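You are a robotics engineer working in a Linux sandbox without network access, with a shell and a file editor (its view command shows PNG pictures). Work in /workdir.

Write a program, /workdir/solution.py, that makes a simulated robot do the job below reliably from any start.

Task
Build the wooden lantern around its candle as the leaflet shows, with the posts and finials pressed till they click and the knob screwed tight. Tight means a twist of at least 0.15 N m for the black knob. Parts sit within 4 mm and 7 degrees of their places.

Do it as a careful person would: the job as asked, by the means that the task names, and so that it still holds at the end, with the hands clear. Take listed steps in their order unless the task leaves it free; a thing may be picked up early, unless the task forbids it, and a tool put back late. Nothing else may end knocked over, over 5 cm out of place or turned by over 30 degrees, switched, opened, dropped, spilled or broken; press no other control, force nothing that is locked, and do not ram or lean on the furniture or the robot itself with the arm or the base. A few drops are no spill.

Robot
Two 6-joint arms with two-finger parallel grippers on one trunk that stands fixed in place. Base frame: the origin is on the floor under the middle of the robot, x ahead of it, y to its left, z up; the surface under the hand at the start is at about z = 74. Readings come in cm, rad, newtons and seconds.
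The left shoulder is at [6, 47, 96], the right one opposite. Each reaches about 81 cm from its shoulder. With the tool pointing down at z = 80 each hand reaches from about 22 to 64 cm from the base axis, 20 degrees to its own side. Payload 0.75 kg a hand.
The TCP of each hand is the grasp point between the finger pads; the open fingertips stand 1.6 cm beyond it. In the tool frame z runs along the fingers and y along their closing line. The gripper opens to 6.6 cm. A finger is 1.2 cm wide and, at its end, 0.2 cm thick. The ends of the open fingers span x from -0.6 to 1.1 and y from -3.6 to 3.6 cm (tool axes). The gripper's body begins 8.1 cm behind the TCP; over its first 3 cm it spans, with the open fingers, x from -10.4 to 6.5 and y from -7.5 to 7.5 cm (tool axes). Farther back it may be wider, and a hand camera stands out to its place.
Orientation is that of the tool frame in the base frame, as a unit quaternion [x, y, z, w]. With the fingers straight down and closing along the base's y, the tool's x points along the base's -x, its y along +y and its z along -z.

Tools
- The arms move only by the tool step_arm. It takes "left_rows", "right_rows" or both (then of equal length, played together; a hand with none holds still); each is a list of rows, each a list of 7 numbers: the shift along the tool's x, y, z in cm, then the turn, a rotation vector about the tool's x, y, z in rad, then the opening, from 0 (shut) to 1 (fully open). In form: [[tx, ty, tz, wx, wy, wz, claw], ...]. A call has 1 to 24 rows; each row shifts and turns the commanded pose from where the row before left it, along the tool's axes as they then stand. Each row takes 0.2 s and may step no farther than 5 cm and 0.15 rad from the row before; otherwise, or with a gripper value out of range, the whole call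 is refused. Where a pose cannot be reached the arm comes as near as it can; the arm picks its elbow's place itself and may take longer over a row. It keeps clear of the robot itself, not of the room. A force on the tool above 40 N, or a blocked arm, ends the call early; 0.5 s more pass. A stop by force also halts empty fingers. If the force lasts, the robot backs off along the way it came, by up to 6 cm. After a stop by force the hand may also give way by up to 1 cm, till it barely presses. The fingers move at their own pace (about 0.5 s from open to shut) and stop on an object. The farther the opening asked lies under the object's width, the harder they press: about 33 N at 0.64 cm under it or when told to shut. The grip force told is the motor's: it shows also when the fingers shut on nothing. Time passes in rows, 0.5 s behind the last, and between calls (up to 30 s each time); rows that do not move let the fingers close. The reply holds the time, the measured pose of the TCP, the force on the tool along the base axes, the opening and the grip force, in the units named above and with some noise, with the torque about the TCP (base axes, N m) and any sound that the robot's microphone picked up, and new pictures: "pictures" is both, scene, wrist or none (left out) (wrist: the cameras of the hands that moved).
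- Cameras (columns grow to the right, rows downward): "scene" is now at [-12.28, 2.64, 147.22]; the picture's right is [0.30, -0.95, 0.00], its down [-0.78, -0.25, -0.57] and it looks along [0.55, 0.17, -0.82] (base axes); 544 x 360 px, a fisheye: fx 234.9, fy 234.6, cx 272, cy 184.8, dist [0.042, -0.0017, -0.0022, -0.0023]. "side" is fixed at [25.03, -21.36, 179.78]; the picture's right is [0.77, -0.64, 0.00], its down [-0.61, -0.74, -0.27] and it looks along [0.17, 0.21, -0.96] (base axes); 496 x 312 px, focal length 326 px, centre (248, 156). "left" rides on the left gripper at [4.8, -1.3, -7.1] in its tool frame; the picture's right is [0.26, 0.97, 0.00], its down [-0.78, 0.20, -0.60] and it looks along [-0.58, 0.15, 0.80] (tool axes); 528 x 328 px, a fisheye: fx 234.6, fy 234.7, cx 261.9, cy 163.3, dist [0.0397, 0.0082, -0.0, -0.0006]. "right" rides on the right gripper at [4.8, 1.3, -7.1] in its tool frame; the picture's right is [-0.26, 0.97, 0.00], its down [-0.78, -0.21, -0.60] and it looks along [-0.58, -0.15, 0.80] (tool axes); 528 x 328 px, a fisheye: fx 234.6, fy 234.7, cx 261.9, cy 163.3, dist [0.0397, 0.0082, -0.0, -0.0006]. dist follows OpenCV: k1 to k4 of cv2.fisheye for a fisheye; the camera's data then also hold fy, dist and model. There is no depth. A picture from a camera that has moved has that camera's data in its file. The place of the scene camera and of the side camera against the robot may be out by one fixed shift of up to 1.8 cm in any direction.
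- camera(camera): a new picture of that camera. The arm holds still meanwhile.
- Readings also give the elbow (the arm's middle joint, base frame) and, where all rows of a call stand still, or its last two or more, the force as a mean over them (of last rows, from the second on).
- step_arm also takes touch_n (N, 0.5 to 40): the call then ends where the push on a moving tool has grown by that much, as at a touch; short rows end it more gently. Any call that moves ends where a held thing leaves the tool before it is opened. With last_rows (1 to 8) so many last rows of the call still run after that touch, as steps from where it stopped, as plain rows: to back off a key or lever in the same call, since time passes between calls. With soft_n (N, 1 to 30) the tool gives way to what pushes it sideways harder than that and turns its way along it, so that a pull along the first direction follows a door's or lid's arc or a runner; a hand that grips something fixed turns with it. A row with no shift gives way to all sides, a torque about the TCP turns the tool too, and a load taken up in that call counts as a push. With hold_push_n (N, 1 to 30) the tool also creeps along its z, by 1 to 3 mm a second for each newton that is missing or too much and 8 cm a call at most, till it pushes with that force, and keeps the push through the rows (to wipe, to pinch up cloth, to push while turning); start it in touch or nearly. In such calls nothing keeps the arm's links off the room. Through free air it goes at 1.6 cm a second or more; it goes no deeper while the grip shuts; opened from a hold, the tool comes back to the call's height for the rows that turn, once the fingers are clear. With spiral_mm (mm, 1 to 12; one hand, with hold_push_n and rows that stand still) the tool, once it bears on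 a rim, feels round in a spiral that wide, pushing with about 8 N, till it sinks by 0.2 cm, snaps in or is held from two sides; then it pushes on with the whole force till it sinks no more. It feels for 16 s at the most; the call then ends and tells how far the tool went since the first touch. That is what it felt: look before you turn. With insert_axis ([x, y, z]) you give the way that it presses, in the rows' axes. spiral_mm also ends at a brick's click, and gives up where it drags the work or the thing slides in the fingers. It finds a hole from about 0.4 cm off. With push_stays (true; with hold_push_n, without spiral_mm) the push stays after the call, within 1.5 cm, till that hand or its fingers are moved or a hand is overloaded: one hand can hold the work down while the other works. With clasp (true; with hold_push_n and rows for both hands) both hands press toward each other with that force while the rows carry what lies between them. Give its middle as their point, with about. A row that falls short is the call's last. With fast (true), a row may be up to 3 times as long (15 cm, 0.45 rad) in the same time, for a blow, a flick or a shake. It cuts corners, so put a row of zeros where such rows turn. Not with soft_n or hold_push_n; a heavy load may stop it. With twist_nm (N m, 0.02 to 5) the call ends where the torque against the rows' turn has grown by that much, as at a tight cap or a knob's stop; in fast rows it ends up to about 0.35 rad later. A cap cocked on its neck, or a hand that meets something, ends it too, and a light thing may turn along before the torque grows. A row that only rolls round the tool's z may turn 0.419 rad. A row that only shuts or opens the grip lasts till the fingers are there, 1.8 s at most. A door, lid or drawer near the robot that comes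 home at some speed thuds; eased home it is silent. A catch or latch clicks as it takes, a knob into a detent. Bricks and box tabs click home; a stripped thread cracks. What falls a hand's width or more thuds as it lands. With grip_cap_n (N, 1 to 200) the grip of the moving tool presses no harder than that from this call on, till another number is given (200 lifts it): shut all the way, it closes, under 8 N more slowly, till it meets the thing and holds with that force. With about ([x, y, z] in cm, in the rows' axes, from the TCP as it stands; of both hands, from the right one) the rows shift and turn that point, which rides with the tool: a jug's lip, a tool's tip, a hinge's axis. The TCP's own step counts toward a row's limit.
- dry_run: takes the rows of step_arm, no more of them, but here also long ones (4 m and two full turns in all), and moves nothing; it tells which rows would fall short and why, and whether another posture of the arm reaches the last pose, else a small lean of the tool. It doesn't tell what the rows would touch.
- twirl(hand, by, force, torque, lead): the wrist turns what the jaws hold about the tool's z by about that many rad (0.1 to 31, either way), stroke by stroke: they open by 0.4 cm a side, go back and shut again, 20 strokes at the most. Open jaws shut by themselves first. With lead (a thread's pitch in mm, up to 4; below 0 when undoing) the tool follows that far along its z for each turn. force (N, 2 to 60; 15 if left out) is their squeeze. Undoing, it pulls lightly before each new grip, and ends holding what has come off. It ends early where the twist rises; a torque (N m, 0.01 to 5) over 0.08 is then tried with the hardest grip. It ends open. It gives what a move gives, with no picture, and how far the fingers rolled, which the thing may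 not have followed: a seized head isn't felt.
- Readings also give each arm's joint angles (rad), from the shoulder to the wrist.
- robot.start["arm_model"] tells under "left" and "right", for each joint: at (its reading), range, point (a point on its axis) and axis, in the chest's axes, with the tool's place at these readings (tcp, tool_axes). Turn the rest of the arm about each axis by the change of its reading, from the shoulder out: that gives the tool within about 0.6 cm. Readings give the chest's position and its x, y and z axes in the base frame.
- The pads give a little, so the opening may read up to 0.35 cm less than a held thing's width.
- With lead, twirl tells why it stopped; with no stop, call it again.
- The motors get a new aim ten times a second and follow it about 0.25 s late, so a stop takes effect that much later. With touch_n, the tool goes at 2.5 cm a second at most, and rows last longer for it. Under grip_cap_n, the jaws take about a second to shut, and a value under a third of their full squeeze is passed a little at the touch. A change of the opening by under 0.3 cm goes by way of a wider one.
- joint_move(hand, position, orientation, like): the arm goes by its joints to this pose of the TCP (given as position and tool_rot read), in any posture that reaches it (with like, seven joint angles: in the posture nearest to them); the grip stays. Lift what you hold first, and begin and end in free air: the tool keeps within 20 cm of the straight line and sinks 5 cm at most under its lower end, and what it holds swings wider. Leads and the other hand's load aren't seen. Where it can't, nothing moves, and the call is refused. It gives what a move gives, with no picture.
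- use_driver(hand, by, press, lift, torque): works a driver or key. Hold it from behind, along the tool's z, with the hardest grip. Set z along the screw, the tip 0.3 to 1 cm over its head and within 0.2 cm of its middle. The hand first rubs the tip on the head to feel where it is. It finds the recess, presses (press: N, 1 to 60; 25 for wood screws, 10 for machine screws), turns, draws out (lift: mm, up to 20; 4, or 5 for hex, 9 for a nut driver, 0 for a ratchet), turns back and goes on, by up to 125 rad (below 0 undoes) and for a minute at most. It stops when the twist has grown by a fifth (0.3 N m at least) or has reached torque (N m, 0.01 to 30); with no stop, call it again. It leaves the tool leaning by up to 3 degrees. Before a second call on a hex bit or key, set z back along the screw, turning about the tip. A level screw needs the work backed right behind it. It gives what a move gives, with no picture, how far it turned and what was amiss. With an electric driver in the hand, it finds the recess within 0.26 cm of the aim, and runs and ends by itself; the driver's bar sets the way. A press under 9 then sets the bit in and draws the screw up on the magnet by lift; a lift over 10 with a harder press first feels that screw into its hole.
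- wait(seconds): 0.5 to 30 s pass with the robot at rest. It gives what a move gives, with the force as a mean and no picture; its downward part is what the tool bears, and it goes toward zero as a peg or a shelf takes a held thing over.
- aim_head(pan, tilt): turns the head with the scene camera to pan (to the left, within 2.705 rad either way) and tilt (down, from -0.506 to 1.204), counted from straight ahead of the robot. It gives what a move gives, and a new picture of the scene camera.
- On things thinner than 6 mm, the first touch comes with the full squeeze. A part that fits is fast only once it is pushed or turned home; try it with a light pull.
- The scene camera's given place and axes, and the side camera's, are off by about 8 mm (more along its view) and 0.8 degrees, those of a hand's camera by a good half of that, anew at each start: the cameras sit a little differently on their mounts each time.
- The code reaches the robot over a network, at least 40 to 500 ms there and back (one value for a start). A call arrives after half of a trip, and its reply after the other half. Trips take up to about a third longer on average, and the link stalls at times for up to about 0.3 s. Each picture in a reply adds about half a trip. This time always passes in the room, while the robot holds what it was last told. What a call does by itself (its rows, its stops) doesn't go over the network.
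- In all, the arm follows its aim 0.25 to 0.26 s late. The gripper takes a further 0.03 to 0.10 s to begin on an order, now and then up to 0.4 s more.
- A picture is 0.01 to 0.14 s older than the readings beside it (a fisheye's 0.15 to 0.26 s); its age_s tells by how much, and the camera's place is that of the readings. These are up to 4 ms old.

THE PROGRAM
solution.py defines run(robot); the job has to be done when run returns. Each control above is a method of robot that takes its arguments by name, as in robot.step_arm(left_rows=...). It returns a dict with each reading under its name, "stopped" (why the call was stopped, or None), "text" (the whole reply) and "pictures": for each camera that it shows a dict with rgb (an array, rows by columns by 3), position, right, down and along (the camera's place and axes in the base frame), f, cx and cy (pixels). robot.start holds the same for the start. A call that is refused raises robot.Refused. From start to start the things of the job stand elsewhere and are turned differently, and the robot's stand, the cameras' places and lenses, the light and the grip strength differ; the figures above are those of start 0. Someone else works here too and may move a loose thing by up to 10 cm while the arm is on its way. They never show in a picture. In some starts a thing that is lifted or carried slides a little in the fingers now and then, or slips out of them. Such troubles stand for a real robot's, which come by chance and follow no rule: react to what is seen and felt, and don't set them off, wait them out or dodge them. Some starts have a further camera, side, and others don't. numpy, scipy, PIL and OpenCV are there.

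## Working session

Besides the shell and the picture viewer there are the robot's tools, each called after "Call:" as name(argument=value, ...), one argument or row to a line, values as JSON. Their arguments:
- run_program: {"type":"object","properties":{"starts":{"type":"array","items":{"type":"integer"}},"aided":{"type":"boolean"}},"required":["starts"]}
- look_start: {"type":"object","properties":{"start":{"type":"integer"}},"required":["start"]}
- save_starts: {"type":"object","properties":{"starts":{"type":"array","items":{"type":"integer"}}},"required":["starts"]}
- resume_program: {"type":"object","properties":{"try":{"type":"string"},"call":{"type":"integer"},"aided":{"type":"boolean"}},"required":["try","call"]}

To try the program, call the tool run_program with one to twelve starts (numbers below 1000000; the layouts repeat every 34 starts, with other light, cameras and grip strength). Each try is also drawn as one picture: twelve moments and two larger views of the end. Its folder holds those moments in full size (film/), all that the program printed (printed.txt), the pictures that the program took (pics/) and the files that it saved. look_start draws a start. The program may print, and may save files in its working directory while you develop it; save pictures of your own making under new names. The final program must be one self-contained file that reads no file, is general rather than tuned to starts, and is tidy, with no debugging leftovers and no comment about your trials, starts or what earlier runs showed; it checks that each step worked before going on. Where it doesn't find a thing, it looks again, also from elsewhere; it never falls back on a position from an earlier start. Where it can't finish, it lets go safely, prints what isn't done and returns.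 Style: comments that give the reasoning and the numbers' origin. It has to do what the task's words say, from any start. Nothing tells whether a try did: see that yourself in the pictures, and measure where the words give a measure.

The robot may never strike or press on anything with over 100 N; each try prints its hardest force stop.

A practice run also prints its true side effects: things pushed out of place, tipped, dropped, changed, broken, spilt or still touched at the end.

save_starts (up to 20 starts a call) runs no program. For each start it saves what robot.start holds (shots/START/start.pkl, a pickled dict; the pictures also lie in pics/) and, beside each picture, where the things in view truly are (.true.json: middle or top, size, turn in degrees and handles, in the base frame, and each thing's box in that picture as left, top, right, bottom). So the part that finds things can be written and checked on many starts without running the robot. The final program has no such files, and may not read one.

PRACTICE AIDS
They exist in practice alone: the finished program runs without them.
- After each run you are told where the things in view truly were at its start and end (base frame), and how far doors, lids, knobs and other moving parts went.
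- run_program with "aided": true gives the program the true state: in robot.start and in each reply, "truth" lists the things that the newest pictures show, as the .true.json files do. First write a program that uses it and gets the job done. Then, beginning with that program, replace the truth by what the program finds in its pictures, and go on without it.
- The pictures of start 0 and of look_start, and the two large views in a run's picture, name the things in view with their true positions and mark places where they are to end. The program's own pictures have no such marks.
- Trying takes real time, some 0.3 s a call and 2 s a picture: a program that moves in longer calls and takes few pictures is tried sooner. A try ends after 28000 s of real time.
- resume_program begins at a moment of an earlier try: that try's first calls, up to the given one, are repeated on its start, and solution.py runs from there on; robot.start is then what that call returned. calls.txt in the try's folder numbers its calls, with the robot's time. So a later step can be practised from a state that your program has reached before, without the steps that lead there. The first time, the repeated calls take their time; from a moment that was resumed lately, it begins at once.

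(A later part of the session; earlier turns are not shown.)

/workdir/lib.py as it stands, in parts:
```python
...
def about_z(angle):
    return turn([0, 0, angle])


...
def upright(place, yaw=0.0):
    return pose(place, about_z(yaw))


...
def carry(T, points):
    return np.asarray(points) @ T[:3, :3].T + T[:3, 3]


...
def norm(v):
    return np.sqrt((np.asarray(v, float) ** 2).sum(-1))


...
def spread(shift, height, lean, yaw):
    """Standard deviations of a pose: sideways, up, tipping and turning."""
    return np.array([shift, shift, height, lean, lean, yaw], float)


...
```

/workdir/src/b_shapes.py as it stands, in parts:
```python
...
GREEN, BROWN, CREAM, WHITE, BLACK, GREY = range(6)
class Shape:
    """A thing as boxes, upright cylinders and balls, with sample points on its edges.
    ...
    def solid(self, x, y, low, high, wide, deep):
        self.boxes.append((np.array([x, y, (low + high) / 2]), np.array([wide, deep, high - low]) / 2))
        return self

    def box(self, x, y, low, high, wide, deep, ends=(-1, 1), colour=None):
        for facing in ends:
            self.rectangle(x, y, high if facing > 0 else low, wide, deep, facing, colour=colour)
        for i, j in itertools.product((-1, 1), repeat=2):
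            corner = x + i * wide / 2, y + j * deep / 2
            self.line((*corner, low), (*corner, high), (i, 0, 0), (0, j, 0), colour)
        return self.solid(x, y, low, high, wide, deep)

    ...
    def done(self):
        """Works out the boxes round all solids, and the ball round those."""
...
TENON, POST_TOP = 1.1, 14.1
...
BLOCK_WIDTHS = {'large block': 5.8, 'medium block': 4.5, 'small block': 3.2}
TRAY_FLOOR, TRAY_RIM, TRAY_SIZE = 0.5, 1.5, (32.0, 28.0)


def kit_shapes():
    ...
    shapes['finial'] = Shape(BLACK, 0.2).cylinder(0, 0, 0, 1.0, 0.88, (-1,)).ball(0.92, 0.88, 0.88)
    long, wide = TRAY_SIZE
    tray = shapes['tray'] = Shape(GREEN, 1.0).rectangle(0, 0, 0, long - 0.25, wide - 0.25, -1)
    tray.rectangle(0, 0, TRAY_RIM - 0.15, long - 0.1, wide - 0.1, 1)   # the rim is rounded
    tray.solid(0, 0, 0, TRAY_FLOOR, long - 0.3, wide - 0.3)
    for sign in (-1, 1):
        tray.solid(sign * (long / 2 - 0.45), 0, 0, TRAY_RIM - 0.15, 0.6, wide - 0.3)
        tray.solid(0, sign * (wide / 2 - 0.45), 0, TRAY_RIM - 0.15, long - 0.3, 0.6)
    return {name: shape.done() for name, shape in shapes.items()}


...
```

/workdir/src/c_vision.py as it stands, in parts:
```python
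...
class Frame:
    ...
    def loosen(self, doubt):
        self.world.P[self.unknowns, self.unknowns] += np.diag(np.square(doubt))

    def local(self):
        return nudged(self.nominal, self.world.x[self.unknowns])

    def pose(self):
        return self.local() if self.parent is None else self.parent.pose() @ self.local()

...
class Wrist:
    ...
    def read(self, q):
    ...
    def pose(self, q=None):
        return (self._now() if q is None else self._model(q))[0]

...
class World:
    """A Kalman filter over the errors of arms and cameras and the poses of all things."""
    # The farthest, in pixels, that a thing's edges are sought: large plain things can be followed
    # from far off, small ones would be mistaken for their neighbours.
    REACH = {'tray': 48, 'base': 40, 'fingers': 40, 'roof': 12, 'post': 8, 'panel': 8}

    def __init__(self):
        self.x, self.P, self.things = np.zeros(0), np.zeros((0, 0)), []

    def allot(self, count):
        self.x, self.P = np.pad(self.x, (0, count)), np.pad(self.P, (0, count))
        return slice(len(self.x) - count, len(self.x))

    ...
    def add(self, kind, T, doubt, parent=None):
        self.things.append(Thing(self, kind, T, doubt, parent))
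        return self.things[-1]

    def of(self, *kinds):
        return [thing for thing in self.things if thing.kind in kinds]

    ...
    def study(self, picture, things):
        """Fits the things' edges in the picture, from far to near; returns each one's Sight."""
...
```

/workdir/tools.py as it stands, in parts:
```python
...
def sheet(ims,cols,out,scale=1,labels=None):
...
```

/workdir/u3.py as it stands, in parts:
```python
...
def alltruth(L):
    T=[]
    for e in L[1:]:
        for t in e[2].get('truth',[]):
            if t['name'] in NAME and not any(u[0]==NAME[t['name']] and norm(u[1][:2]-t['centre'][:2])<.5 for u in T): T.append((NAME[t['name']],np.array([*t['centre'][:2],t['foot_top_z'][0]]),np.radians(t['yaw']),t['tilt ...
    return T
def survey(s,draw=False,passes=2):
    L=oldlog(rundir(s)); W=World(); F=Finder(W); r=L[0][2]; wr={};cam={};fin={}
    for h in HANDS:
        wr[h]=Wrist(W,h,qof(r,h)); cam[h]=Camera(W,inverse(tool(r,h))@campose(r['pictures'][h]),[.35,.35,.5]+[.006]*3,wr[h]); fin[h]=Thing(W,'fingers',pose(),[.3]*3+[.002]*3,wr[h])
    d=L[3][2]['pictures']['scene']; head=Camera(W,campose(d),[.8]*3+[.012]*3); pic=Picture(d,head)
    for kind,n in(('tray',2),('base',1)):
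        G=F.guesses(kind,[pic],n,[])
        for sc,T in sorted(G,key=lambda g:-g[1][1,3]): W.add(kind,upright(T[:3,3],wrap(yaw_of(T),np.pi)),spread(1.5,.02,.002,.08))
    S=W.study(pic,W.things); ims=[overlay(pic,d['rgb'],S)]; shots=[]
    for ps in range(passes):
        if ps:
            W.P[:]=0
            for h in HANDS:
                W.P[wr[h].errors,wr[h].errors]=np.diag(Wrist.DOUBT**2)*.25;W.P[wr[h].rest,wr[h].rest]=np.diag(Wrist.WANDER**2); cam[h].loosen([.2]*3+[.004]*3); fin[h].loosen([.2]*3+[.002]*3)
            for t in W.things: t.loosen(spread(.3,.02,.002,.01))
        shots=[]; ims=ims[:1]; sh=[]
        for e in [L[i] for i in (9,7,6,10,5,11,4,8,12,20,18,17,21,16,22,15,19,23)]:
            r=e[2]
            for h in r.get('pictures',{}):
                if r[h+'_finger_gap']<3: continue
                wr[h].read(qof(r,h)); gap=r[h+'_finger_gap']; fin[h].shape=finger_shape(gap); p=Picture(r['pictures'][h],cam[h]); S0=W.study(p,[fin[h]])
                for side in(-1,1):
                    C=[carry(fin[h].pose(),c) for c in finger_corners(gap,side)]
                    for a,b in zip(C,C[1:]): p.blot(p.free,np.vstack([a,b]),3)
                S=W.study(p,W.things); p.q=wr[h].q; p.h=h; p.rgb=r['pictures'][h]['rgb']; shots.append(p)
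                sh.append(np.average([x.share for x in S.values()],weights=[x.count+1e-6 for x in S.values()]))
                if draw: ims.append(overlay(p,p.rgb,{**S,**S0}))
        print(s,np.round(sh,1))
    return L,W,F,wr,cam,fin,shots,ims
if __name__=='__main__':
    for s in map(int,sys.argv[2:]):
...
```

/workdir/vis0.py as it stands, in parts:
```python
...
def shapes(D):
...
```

View /workdir/v/a.png

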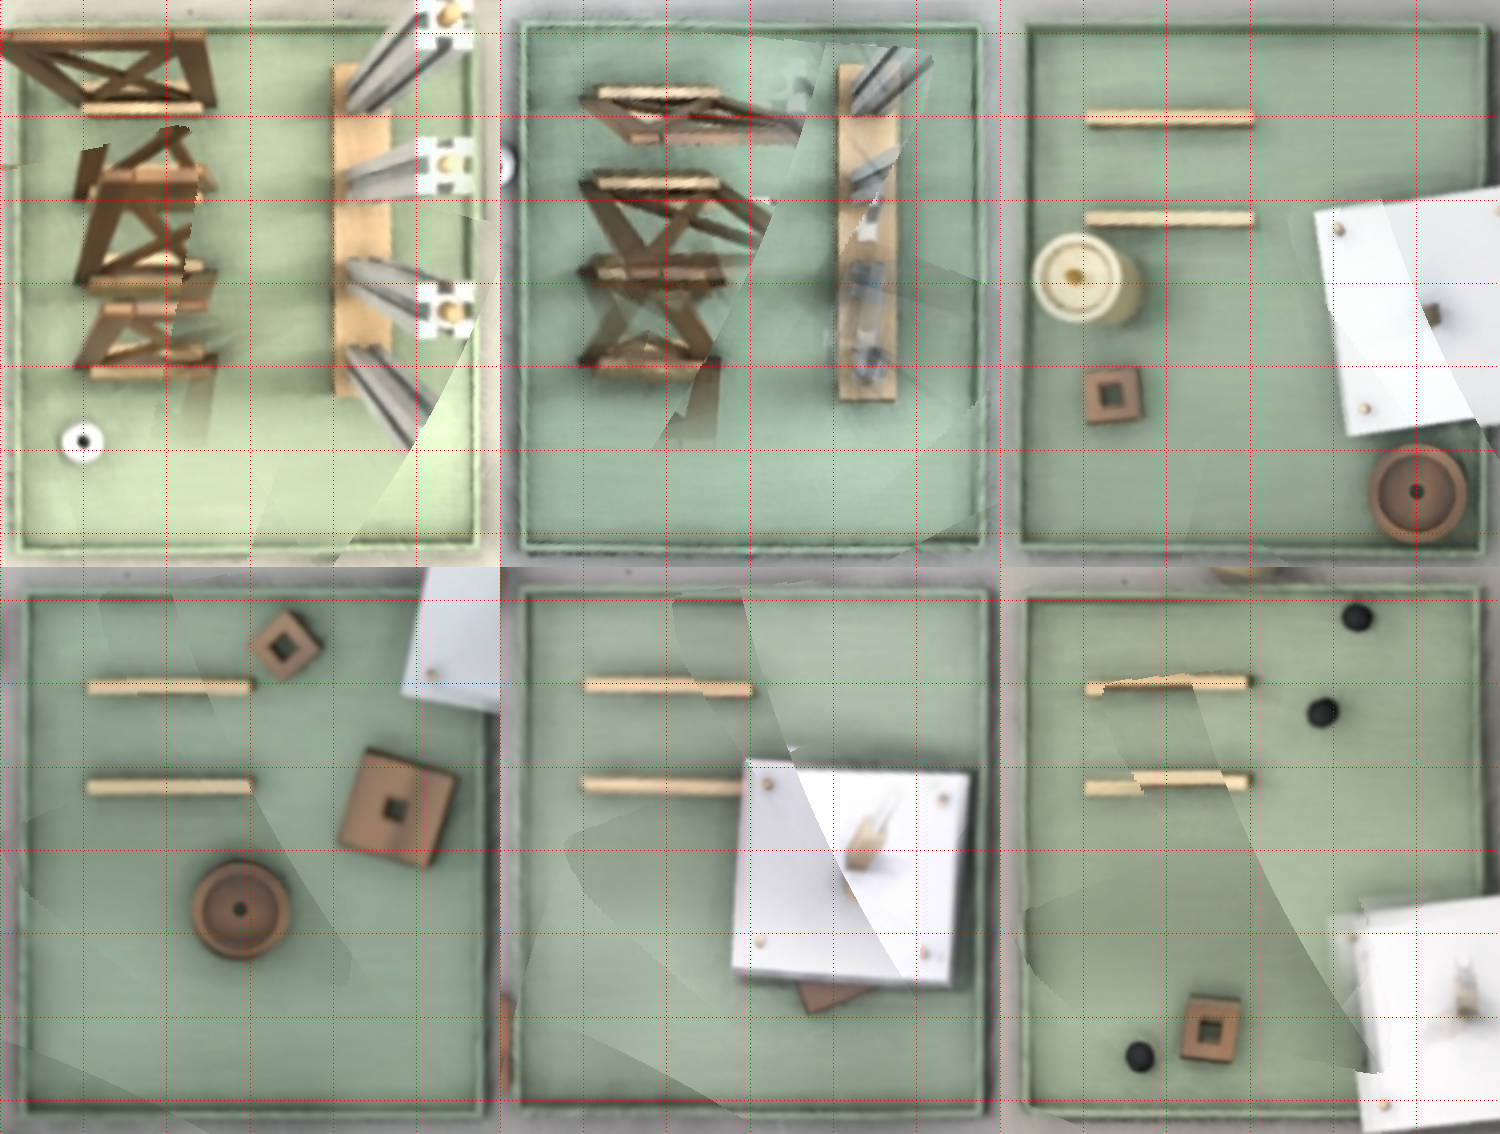

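```bash
cd /workdir; python - <<'EOF'
s=open('src/b_shapes.py').read()
s=s.replace("""    return {name: shape.done() for""","""    rack = shapes['rack'] = Shape(CREAM, 0.8).box(3.0, POST_ROW, TRAY_FLOOR, TRAY_FLOOR + TENON, 20.0, 3.4, (1,))
    for x in RACK_PLACES:
        rack.solid(x - 0.65, PANEL_ROW, TRAY_FLOOR, 1.7, 0.6, 7.2).solid(x + 0.65, PANEL_ROW, TRAY_FLOOR, 1.7, 0.6, 7.2)
    shapes['sticks'] = Shape(CREAM, 0.8).box(10, 5, TRAY_FLOOR, 1.7, 0.8, 10, (1,)).box(4, 5, TRAY_FLOOR, 1.7, 0.8, 10, (1,))
    return {name: shape.done() for""")
s=s.replace("""(32.0, 28.0)
""","""(32.0, 28.0)
RACK_PLACES, POST_ROW, PANEL_ROW = (-4.8, 0.4, 5.6, 10.8), -7.0, 6.0   # along and across the left tray
""",1)
open('src/b_shapes.py','w').write(s)
s=open('src/c_vision.py').read()
s=s.replace("'post': 8, 'panel': 8}","'post': 7, 'panel': 7, 'rack': 7, 'sticks': 7}")
open('src/c_vision.py','w').write(s)
s=open('u3.py').read()
s=s.replace("""    S=W.study(pic,W.things); ims""","""    lt,rt=W.of('tray'); W.add('rack',pose(),spread(.2,.01,.001,.005),lt); W.add('sticks',pose(),spread(.2,.01,.001,.005),rt)
    for x in RACK_PLACES:
        W.add('post',pose((x,POST_ROW,TRAY_FLOOR)),spread(.1,.01,.006,.02),W.of('rack')[0]); W.add('panel',upright((x,PANEL_ROW,TRAY_FLOOR),np.pi/2),spread(.15,.01,.015,.015),W.of('rack')[0])
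    S=W.study(pic,W.of('tray','base')); ims""")
s=s.replace("for t in W.things: t.loosen(spread(.3,.02,.002,.01))","for t in W.things: t.loosen(spread(.3,.02,.002,.01) if t.parent is None else spread(.1,.01,.005,.005))")
s=s[:s.index("if __name__")]+'''def align(W,T):
    A=[];B=[]
    for t in W.of('base','post','panel'):
        m=t.pose()[:3,3]; c=[x[1] for x in T if x[0]==t.kind]
        if c: c=min(c,key=lambda c:norm(c-m)); A.append(m);B.append(c)
    A=np.array(A);B=np.array(B); a=A-A.mean(0);b=B-B.mean(0); y=np.arctan2((a[:,0]*b[:,1]-a[:,1]*b[:,0]).sum(),(a[:,:2]*b[:,:2]).sum()); R=about_z(y)
    G=pose((B.mean(0)-R@A.mean(0))*[1,1,0],R); return G,norm((carry(G,A)-B)[:,:2]).max()
if __name__=='__main__':
    for s in map(int,sys.argv[2:]):
        t=time.time(); L,W,F,wr,cam,fin,shots,ims=survey(s,True,int(sys.argv[1])); T=alltruth(L); G,e=align(W,T)
        print('   max err',e.round(2),'fin',[W.x[fin[h].unknowns][:3] for h in HANDS],'rack',W.of('rack')[0].local()[:2,3],W.of('sticks')[0].local()[:2,3],round(time.time()-t,1))
    sheet([ims[i] for i in(1,4,7,10,11,13)],2,'v/a.png',.9)
'''
open('u3.py','w').write(s)
EOF
export OMP_NUM_THREADS=1 OPENBLAS_NUM_THREADS=1; (python u3.py 2 34 35 36 38 39 40 > /tmp/o1 &  python u3.py 2 41 42 43 44 45 37 >/tmp/o2; wait); cat /tmp/o1 /tmp/o2 | sed 's/array//g'
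```

```text
34 [0.8 0.6 0.7 0.4 0.6 0.5 0.7 0.6 0.5 0.8 0.8 0.8 0.6 0.8 0.8 1.  0.9 0.8]
34 [0.8 0.6 0.8 0.7 0.9 0.7 0.8 0.7 0.7 0.7 0.9 0.7 0.7 0.8 0.7 1.  0.9 0.8]
   max err 0.22 fin [([ 0.06,  0.01, -0.02]), ([0.01, 0.02, 0.  ])] rack [0.13 0.06] [0.04 0.04] 10.2
35 [0.8 1.  0.9 0.9 0.8 0.8 0.8 0.9 0.8 0.8 0.7 0.8 0.8 0.9 0.7 0.9 0.9 0.7]
35 [0.8 1.  0.9 0.9 0.8 0.8 0.9 0.9 0.8 0.8 0.7 0.8 0.8 0.8 0.7 0.9 0.8 0.7]
   max err 0.09 fin [([ 0.04,  0.06, -0.1 ]), ([ 0.12, -0.03, -0.32])] rack [ 0.19 -0.02] [0.04 0.13] 9.2
36 [0.8 0.9 0.8 0.9 0.9 0.7 0.9 0.8 0.8 0.9 0.8 0.8 0.6 0.8 0.7 1.  0.8 0.7]
36 [0.9 0.9 0.8 0.9 0.9 0.8 0.9 0.9 0.8 0.9 0.9 0.8 0.6 0.8 0.7 1.  0.8 0.7]
   max err 0.09 fin [([ 0.03,  0.04, -0.08]), ([ 0.02, -0.02, -0.07])] rack [0.14 0.04] [ 0.09 -0.18] 8.5
38 [0.7 0.8 0.8 0.7 0.7 0.7 0.9 0.8 0.7 0.8 0.9 0.8 0.7 0.6 0.6 0.2 0.9 0.7]
38 [0.8 0.8 0.8 0.8 0.8 0.8 0.8 0.8 0.8 0.8 0.9 0.7 0.7 0.6 0.6 0.2 0.8 0.7]
   max err 0.09 fin [([ 0.04, -0.03,  0.09]), ([ 0.15, -0.02, -0.02])] rack [ 0.07 -0.13] [0. 0.] 11.0
39 [0.5 0.4 0.7 0.2 0.3 0.1 0.2 0.6 0.2 0.4 0.3 0.2 0.6 0.7 0.5 1.  0.4 0.5]
39 [0.5 0.4 0.7 0.2 0.3 0.2 0.2 0.7 0.3 0.4 0.5 0.3 0.7 0.8 0.8 1.  0.4 0.8]
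   max err 12.95 fin [([ 0.02, -0.01, -0.16]), ([ 0.07,  0.17, -0.17])] rack [-0.23 -0.34] [0.13 0.16] 10.6
40 [0.7 0.9 0.8 0.8 0.8 0.8 0.8 0.8 0.8 0.8 0.9 0.8 0.8 0.8 0.5 0.9 0.8 0.7]
40 [0.8 0.9 0.8 0.9 0.9 0.9 0.8 0.9 0.8 0.9 0.9 0.8 0.8 0.8 0.5 0.9 0.8 0.7]
   max err 0.08 fin [([0.1 , 0.05, 0.12]), ([0.08, 0.02, 0.09])] rack [0.07 0.07] [ 0.06 -0.02] 9.0
41 [0.8 0.9 0.8 0.8 0.9 0.9 0.9 0.9 0.9 0.9 0.9 0.8 0.7 0.8 0.8 1.  0.8 0.8]
41 [0.8 0.9 0.8 0.8 0.9 0.9 0.9 0.9 0.9 0.9 0.9 0.8 0.7 0.8 0.7 1.  0.8 0.8]
   max err 0.04 fin [([ 0.01, -0.01, -0.04]), ([-0.06, -0.07,  0.11])] rack [0.1  0.06] [ 0.06 -0.12] 9.9
42 [0.9 0.9 0.9 0.9 0.9 0.9 0.9 0.9 0.8 0.8 0.8 0.8 0.9 0.9 1.  0.8 0.9 0.9]
42 [0.9 0.9 0.9 0.8 0.9 0.9 0.9 0.9 0.9 0.8 0.8 0.8 0.9 0.9 0.9 0.8 0.9 0.9]
   max err 0.08 fin [([ 0.03,  0.04, -0.09]), ([ 0.06,  0.06, -0.32])] rack [0.26 0.01] [0.16 0.16] 7.8
43 [0.9 0.9 0.9 0.9 0.8 0.8 0.8 0.9 0.9 0.8 1.  0.8 0.8 0.8 0.8 0.7 0.9 0.8]
43 [0.9 0.9 0.8 0.8 0.9 0.9 0.9 0.9 0.9 0.8 1.  0.8 0.8 0.8 0.8 0.7 0.9 0.8]
   max err 0.09 fin [([0.06, 0.02, 0.07]), ([-0.02,  0.  ,  0.16])] rack [ 0.36 -0.  ] [0.08 0.07] 7.7
44 [0.8 0.4 0.3 0.8 0.3 0.7 0.6 0.8 0.7 0.8 0.9 0.8 0.7 0.8 0.7 1.  0.8 0.7]
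44 [0.8 0.5 0.3 0.8 0.3 0.5 0.6 0.8 0.7 0.8 0.8 0.8 0.7 0.8 0.7 1.  0.8 0.7]
   max err 0.26 fin [([0.51, 0.24, 0.16]), ([-0.01,  0.07, -0.13])] rack [0.16 0.13] [-0.05  0.05] 10.0
45 [0.9 0.9 0.9 0.8 0.9 0.8 0.9 0.9 0.8 0.8 0.9 0.8 0.9 0.9 0.7 0.9 0.9 0.7]
45 [0.9 0.9 0.9 0.8 0.9 0.8 0.9 0.9 0.8 0.8 0.9 0.8 0.9 0.9 0.8 0.9 0.9 0.7]
   max err 0.08 fin [([ 0.05, -0.02,  0.02]), ([ 0.01,  0.06, -0.12])] rack [0.22 0.05] [0.03 0.14] 10.5
37 [0.7 0.6 0.9 0.8 0.7 0.7 0.7 0.8 0.7 0.8 0.9 0.8 0.9 0.8 0.7 0.6 0.8 0.8]
37 [0.9 0.8 0.9 0.8 0.8 0.8 0.8 0.8 0.8 0.8 0.9 0.8 0.8 0.8 0.7 0.7 0.9 0.8]
   max err 0.15 fin [([0.1 , 0.05, 0.18]), ([ 0.03,  0.07, -0.2 ])] rack [0.49 0.17] [0.08 0.03] 10.7
```

```bash
cd /workdir; ls; wc -l src/*.py *.py
```

```text
build.py
bundle.pkl
cal21.pkl
cal32.pkl
dev.py
dims.py
exp
kin.py
lib.py
pics
runs
shots
solution.py
src
start0
t1.py
t2.py
t3.py
t4.py
t5.py
t6.py
t7.py
t8.py
tools.py
u1.py
u2.py
u3.py
u4.py
u5.py
v
vis0.py
   152 src/a_geometry.py
   202 src/b_shapes.py
   370 src/c_vision.py
   117 src/d_finding.py
     8 build.py
    13 dev.py
    43 dims.py
    36 kin.py
   841 lib.py
   103 solution.py
    17 t1.py
    44 t2.py
    44 t3.py
    24 t4.py
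    30 t5.py
    17 t6.py
    11 t7.py
    25 t8.py
    46 tools.py
    31 u1.py
    44 u2.py
    52 u3.py
    25 u4.py
    15 u5.py
   138 vis0.py
  2448 total
```

```bash
cd /workdir; cat src/a_geometry.py; cat src/b_shapes.py
```

```text
"""Builds the wooden lantern with two soft arms and their hand cameras.

Lengths are in cm and angles in rad, in the robot's base frame; a pose is a 4 x 4 matrix.
"""
import itertools

import cv2
import numpy as np
from scipy.linalg import block_diag
from scipy.spatial.transform import Rotation

cv2.setNumThreads(1)

HANDS = ('left', 'right')
TABLE = 74.0                      # the task's height of the work surface
UP = np.array([0.0, 0.0, 1.0])
QUARTERS = [k * np.pi / 2 for k in range(4)]


class Trouble(Exception):
    """A step did not work; the caller may look again and repeat it."""


# ---------------------------------------------------------------- poses

def turn(vector):
    return cv2.Rodrigues(np.asarray(vector, float))[0]


def turn_of(R):
    return Rotation.from_matrix(R).as_rotvec()


def about_y(angle):
    return turn([0, angle, 0])


def about_z(angle):
    return turn([0, 0, angle])


def pose(place=(0, 0, 0), R=np.eye(3)):
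    T = np.eye(4)
    T[:3, :3], T[:3, 3] = R, place
    return T


def upright(place, yaw=0.0):
    return pose(place, about_z(yaw))


def inverse(T):
    return pose(-T[:3, 3] @ T[:3, :3], T[:3, :3].T)


def carry(T, points):
    return np.asarray(points) @ T[:3, :3].T + T[:3, 3]


def nudged(T, step):
    """T shifted by step[:3] and turned about its own origin by step[3:], along its parent's axes."""
    return pose(T[:3, 3] + step[:3], turn(step[3:]) @ T[:3, :3])


def shifted(T, step):
    return pose(T[:3, 3] + step, T[:3, :3])


def step_to(T1, T0):
    """The step that nudges T0 into T1."""
    return np.concatenate([T1[:3, 3] - T0[:3, 3], turn_of(T1[:3, :3] @ T0[:3, :3].T)])


def yaw_of(T):
    return np.arctan2(T[1, 0], T[0, 0])


def lean_of(T):
    return np.arccos(np.clip(T[2, 2], -1, 1))


def wrap(angle, period=2 * np.pi):
    return (angle + period / 2) % period - period / 2


def norm(v):
    return np.sqrt((np.asarray(v, float) ** 2).sum(-1))


def unit(v):
    return v / (norm(v)[..., None] + 1e-12)


def cross(a, b):
    return a[..., [1, 2, 0]] * b[..., [2, 0, 1]] - a[..., [2, 0, 1]] * b[..., [1, 2, 0]]


def skew(v):
    return np.array([[0, -v[2], v[1]], [v[2], 0, -v[0]], [-v[1], v[0], 0]])


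def spread(shift, height, lean, yaw):
    """Standard deviations of a pose: sideways, up, tipping and turning."""
    return np.array([shift, shift, height, lean, lean, yaw], float)


def tool_axes(heading, tilt, roll=0.0):
    """Fingers down, tipped forward by tilt towards heading, then rolled about themselves."""
    return about_z(heading) @ about_y(-tilt) @ np.diag([-1.0, 1, -1]) @ about_z(roll)


# ---------------------------------------------------------------- the arm as its motors read it

# Link lengths and joint ranges are those of robot.start['arm_model'], with the signs of the
# right arm; the third of the seven readings belongs to a joint that these arms do not have.
SHOULDER = {'left': np.array([6.0, 47, 96]), 'right': np.array([6.0, -47, 96])}
UPPER_ARM, FOREARM, HAND_LENGTH = np.array([5.95, 0, 30]), 30.0, 19.97
LOWEST = np.array([-3.05, -1.81, 0.035, -3.05, -1.83, -3.05])
HIGHEST = np.array([3.05, 1.22, 3.10, 3.05, 2.19, 3.05])
READINGS = [0, 1, 3, 4, 5, 6]
SIGNS = {'left': np.array([-1, 1, 1, -1, 1, -1]), 'right': np.ones(6)}


def linkage(side, q):
    """The tool's pose, and a point and the direction of each joint's axis."""
    waist = about_z(q[0])
    upper = waist @ about_y(q[1])
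    fore = upper @ about_y(q[2])
    rolled = fore @ about_z(q[3])
    tool = rolled @ about_y(q[4]) @ about_z(q[5])
    elbow = SHOULDER[side] + upper @ UPPER_ARM
    wrist = elbow + fore[:, 2] * FOREARM
    points = np.array([SHOULDER[side], SHOULDER[side], elbow, wrist, wrist, wrist])
    axes = np.array([UP, waist[:, 1], waist[:, 1], fore[:, 2], rolled[:, 1], tool[:, 2]])
    return pose(wrist + tool[:, 2] * HAND_LENGTH, tool), points, axes


def joints_for(side, T):
    """Joint angles for a tool pose, elbow up and wrist bent forward, or None out of reach."""
    wrist = T[:3, 3] - T[:3, 2] * HAND_LENGTH - SHOULDER[side]
    upper, crank = norm(UPPER_ARM), np.arctan2(UPPER_ARM[0], UPPER_ARM[2])
    cosine = (wrist @ wrist - upper ** 2 - FOREARM ** 2) / (2 * upper * FOREARM)
    if abs(cosine) > 1:
        return None
    bend = np.arccos(cosine)
    waist = np.arctan2(wrist[1], wrist[0])
    shoulder = (np.arctan2(norm(wrist[:2]), wrist[2]) - crank
                - np.arctan2(FOREARM * np.sin(bend), upper + FOREARM * cosine))
    M = (about_z(waist) @ about_y(shoulder + bend + crank)).T @ T[:3, :3]
    q = np.array([waist, shoulder, bend + crank, np.arctan2(M[1, 2], M[0, 2]),
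                  np.arccos(np.clip(M[2, 2], -1, 1)), np.arctan2(M[2, 1], -M[2, 0])])
    return q if (q > LOWEST).all() and (q < HIGHEST).all() else None


# ---------------------------------------------------------------- shapes

GREEN, BROWN, CREAM, WHITE, BLACK, GREY = range(6)


class Shape:
    """A thing as boxes, upright cylinders and balls, with sample points on its edges.

    An edge point is a row of: place, direction of the edge, the normals of the two faces that
    meet there, colour, and the length of edge that it stands for.
    """

    def __init__(self, colour, spacing):
        self.colour, self.spacing = colour, spacing
        self.boxes, self.cylinders, self.balls = [], [], []
        self.edges = np.zeros((0, 14))

    def _points(self, place, along, face1, face2, colour, length):
        rows = np.zeros((len(place), 14))
        rows[:, :3], rows[:, 3:6], rows[:, 6:9], rows[:, 9:12] = place, along, face1, face2
        rows[:, 12], rows[:, 13] = self.colour if colour is None else colour, length / len(place)
        return rows

    def line(self, a, b, face1, face2, colour=None):
        a, b = np.array(a, float), np.array(b, float)
        count = max(2, round(norm(b - a) / self.spacing))
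        place = a + np.outer((np.arange(count) + 0.8) / (count + 0.6), b - a)   # keeps off the corners
        self.edges = np.vstack([self.edges, self._points(place, unit(b - a), face1, face2, colour, norm(b - a))])
        return self

    def rectangle(self, x, y, z, wide, deep, facing, inward=False, colour=None):
        """The rim of a level face that looks up (1) or down (-1); inward makes it a hole's rim."""
        for side, along, half, length in ((0, 1, wide / 2, deep / 2), (1, 0, deep / 2, wide / 2)):
            for out in (np.eye(3)[side], -np.eye(3)[side]):
                middle, reach = np.array([x, y, z]) + out * half, np.eye(3)[along] * length
                self.line(middle - reach, middle + reach, UP * facing, -out if inward else out, colour)
        return self

    def ring(self, x, y, z, radius, facing, inward=False, colour=None):
        count = max(10, round(2 * np.pi * radius / self.spacing))
        angle = np.arange(count) * 2 * np.pi / count
        out = np.c_[np.cos(angle), np.sin(angle), np.zeros(count)]
        rows = self._points([x, y, z] + radius * out, cross(UP, out), UP * facing, -out if inward else out,
                            colour, 2 * np.pi * radius)
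        self.edges = np.vstack([self.edges, rows])
        return self

    def solid(self, x, y, low, high, wide, deep):
        self.boxes.append((np.array([x, y, (low + high) / 2]), np.array([wide, deep, high - low]) / 2))
        return self

    def box(self, x, y, low, high, wide, deep, ends=(-1, 1), colour=None):
        for facing in ends:
            self.rectangle(x, y, high if facing > 0 else low, wide, deep, facing, colour=colour)
        for i, j in itertools.product((-1, 1), repeat=2):
            corner = x + i * wide / 2, y + j * deep / 2
            self.line((*corner, low), (*corner, high), (i, 0, 0), (0, j, 0), colour)
        return self.solid(x, y, low, high, wide, deep)

    def cylinder(self, x, y, low, high, radius, ends=(-1, 1), colour=None):
        for facing in ends:
            self.ring(x, y, high if facing > 0 else low, radius, facing, colour=colour)
        self.cylinders.append((x, y, low, high, radius, colour))
        return self

    def ball(self, z, radius, half_height):
        self.balls.append((np.array([0, 0, z]), np.array([radius, radius, half_height])))
        return self

    def done(self):
        """Works out the boxes round all solids, and the ball round those."""
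        self.blocks = (self.boxes + self.balls
                       + [(np.array([x, y, (low + high) / 2]), np.array([r, r, (high - low) / 2]))
                          for x, y, low, high, r, _ in self.cylinders])
        extremes = np.array([*self.edges[:, :3], *(middle + sign * half for middle, half in self.blocks for sign in (-1, 1))])
        low, high = extremes.min(0), extremes.max(0)
        self.middle, self.half = (low + high) / 2, (high - low) / 2
        self.radius, self.height = norm(self.half), high[2]
        return self

    def outline(self, eye):
        """The edge points that face the eye, with the outlines of the round solids."""
        view = eye - self.edges[:, :3]
        found = [self.edges[((view * self.edges[:, 6:9]).sum(1) > 0) | ((view * self.edges[:, 9:12]).sum(1) > 0)]]
        for x, y, low, high, radius, colour in self.cylinders:
            towards = eye[:2] - [x, y]
            count = max(1, round((high - low) / self.spacing))
            heights = np.outer(low + (high - low) * (np.arange(count) + 0.5) / count, UP)
            for sign in (-1, 1) if norm(towards) > 1.5 * radius else ():
                angle = np.arctan2(towards[1], towards[0]) + sign * np.arccos(radius / norm(towards))
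                out, view = np.array([np.cos(angle), np.sin(angle), 0]), np.array([*unit(towards), 0])
                found.append(self._points([x, y, 0] + radius * out + heights, UP, out + view, out - view,
                                          colour, high - low))
        for middle, half in self.balls:
            view = (eye - middle) / half
            first = unit(cross(view, np.array([0.6, 0.8, 0])))
            second, angle = cross(unit(view), first), np.arange(32)[:, None] * np.pi / 16
            out = first * np.cos(angle) + second * np.sin(angle)
            place = view / (view @ view) + np.sqrt(max(1 - 1 / (view @ view), 0)) * out
            found.append(self._points(middle + place * half, unit(cross(view, out) * half), out + unit(view),
                                      out - unit(view), None, 2 * np.pi * half[0]))
        return np.vstack(found)

    def hides(self, points, eye):
        """Which of the points have one of the solids between them and the eye."""
        skin = 0.02   # a point on a solid's own surface must not count as behind it
        ray = eye - points + 1e-9
        hidden = np.zeros(len(points), bool)

        def slabs(start, way, half):
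            a, b = (-half - start) / way, (half - start) / way
            return np.minimum(a, b).max(1), np.maximum(a, b).min(1)

        def sphere(start, way):
            a, b = (way * way).sum(1), (start * way).sum(1)
            root = np.sqrt(np.maximum(b * b - a * ((start * start).sum(1) - 1), 0))
            return (-b - root) / a, (-b + root) / a

        spans = [slabs(points - middle, ray, half - skin) for middle, half in self.boxes]
        spans += [sphere((points - middle) / (half - skin), ray / (half - skin)) for middle, half in self.balls]
        for x, y, low, high, radius, _ in self.cylinders:
            a = sphere((points[:, :2] - [x, y]) / (radius - skin), ray[:, :2] / (radius - skin))
            b = slabs(points[:, 2:] - (low + high) / 2, ray[:, 2:], (high - low) / 2 - skin)
            spans.append((np.maximum(a[0], b[0]), np.minimum(a[1], b[1])))
        for enter, leave in spans:
            hidden |= (leave > np.maximum(enter, 0)) & (enter < 1)
        return hidden


# The kit's sizes, measured from close pictures of its parts. Each part's origin is the middle of
# its underside.
BASE_TOP = 2.0
CORNERS = [(5.0 * i, 5.0 * j) for i, j in ((1, 1), (-1, 1), (-1, -1), (1, -1))]
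TENON, POST_TOP = 1.1, 14.1
PANEL_HEIGHT = 12.8
ROOF_TOP, SCREW_TOP = 1.45, 7.8
ROOF_PINS = [(1.05 * x, 1.05 * y) for x, y in CORNERS]
BLOCK_HEIGHT = 1.2
BLOCK_WIDTHS = {'large block': 5.8, 'medium block': 4.5, 'small block': 3.2}
TRAY_FLOOR, TRAY_RIM, TRAY_SIZE = 0.5, 1.5, (32.0, 28.0)
RACK_PLACES, POST_ROW, PANEL_ROW = (-4.8, 0.4, 5.6, 10.8), -7.0, 6.0   # along and across the left tray


def kit_shapes():
    shapes = {}
    base = shapes['base'] = Shape(BROWN, 0.5).box(0, 0, 0.25, BASE_TOP, 14.5, 14.5)
    base.cylinder(0, 0, BASE_TOP, BASE_TOP + 0.7, 0.33, (1,), CREAM)
    for x, y in CORNERS:
        base.rectangle(x, y, BASE_TOP, 1.2, 1.2, 1, inward=True)
    shapes['dish'] = Shape(BROWN, 0.4).cylinder(0, 0, 0, 1.5, 2.9).ring(0, 0, 1.5, 2.3, 1, inward=True)
    shapes['candle'] = Shape(CREAM, 0.5).cylinder(0, 0, 0, 7.0, 2.2).solid(0, 0, 7.0, 8.9, 0.8, 0.8)
    post = shapes['post'] = Shape(GREY, 0.6).box(0, 0, TENON, POST_TOP, 2.0, 2.0).solid(0, 0, 0, TENON, 1.1, 1.1)
    post.cylinder(0, 0, POST_TOP, 15.0, 0.33, (1,), CREAM)
    shapes['panel'] = Shape(BROWN, 0.7).box(0, 0, 0, PANEL_HEIGHT, 8.6, 0.5)
    roof = shapes['roof'] = Shape(GREY, 0.5).box(0, 0, 0, ROOF_TOP, 13.2, 13.2)
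    roof.box(0, 0, ROOF_TOP, 4.8, 1.15, 1.15, (1,), CREAM).cylinder(0, 0, 4.8, SCREW_TOP, 0.36, (1,))
    for x, y in ROOF_PINS:
        roof.cylinder(x, y, ROOF_TOP, ROOF_TOP + 0.7, 0.3, (1,), CREAM)
    for name, wide in BLOCK_WIDTHS.items():
        block = shapes[name] = Shape(BROWN, 0.35).box(0, 0, 0, BLOCK_HEIGHT, wide, wide)
        block.rectangle(0, 0, BLOCK_HEIGHT, 1.3, 1.3, 1, inward=True)
    shapes['bead'] = Shape(GREY, 0.2).ball(0.9, 1.2, 1.05).ring(0, 0, 1.93, 0.45, 1, inward=True)
    shapes['knob'] = Shape(BLACK, 0.3).ball(1.6, 1.5, 1.5)
    shapes['finial'] = Shape(BLACK, 0.2).cylinder(0, 0, 0, 1.0, 0.88, (-1,)).ball(0.92, 0.88, 0.88)
    long, wide = TRAY_SIZE
    tray = shapes['tray'] = Shape(GREEN, 1.0).rectangle(0, 0, 0, long - 0.25, wide - 0.25, -1)
    tray.rectangle(0, 0, TRAY_RIM - 0.15, long - 0.1, wide - 0.1, 1)   # the rim is rounded
    tray.solid(0, 0, 0, TRAY_FLOOR, long - 0.3, wide - 0.3)
    for sign in (-1, 1):
        tray.solid(sign * (long / 2 - 0.45), 0, 0, TRAY_RIM - 0.15, 0.6, wide - 0.3)
        tray.solid(0, sign * (wide / 2 - 0.45), 0, TRAY_RIM - 0.15, long - 0.3, 0.6)
    rack = shapes['rack'] = Shape(CREAM, 0.8).box(3.0, POST_ROW, TRAY_FLOOR, TRAY_FLOOR + TENON, 20.0, 3.4, (1,))
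    for x in RACK_PLACES:
        rack.solid(x - 0.65, PANEL_ROW, TRAY_FLOOR, 1.7, 0.6, 7.2).solid(x + 0.65, PANEL_ROW, TRAY_FLOOR, 1.7, 0.6, 7.2)
    shapes['sticks'] = Shape(CREAM, 0.8).box(10, 5, TRAY_FLOOR, 1.7, 0.8, 10, (1,)).box(4, 5, TRAY_FLOOR, 1.7, 0.8, 10, (1,))
    return {name: shape.done() for name, shape in shapes.items()}


SHAPES = kit_shapes()

# A finger in the tool frame, measured from the hand cameras' pictures, with y counted outward from
# its inner face. Its tip, knuckle, bulge and root are each given as z, both ends in x, and thickness.
FINGER = [(1.6, -0.18, 0.78, 0.21), (-3.4, -1.4, 1.9, 3.0), (-4.7, -1.7, 2.95, 3.9), (-7.0, -2.0, 3.2, 4.2)]
TIP = np.array([0.3, 0.0, 1.6])


def finger_corners(gap, side):
    return [np.array([(x, side * (gap / 2 + y), z) for x in (back, front) for y in (0, thick)])
            for z, back, front, thick in FINGER]


def finger_shape(gap):
    """The edges that both fingertips show against the background: outer, inner and the very end."""
    shape = Shape(BLACK, 0.25)
    for side in (-1, 1):
        tip, inward = finger_corners(gap, side)[0], (0, -side, 0)
        shape.line(tip[3], tip[3] + [0.648, 1.17 * side, -3.0], (0.98, 0, 0.2), (0, 0.93 * side, 0.37))
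        shape.line(tip[0], tip[0] + [-1.026, 0.264 * side, -3.0], (-0.95, 0, 0.3), inward)
        shape.line(tip[0], tip[2], UP, inward)
    return shape.done()
```

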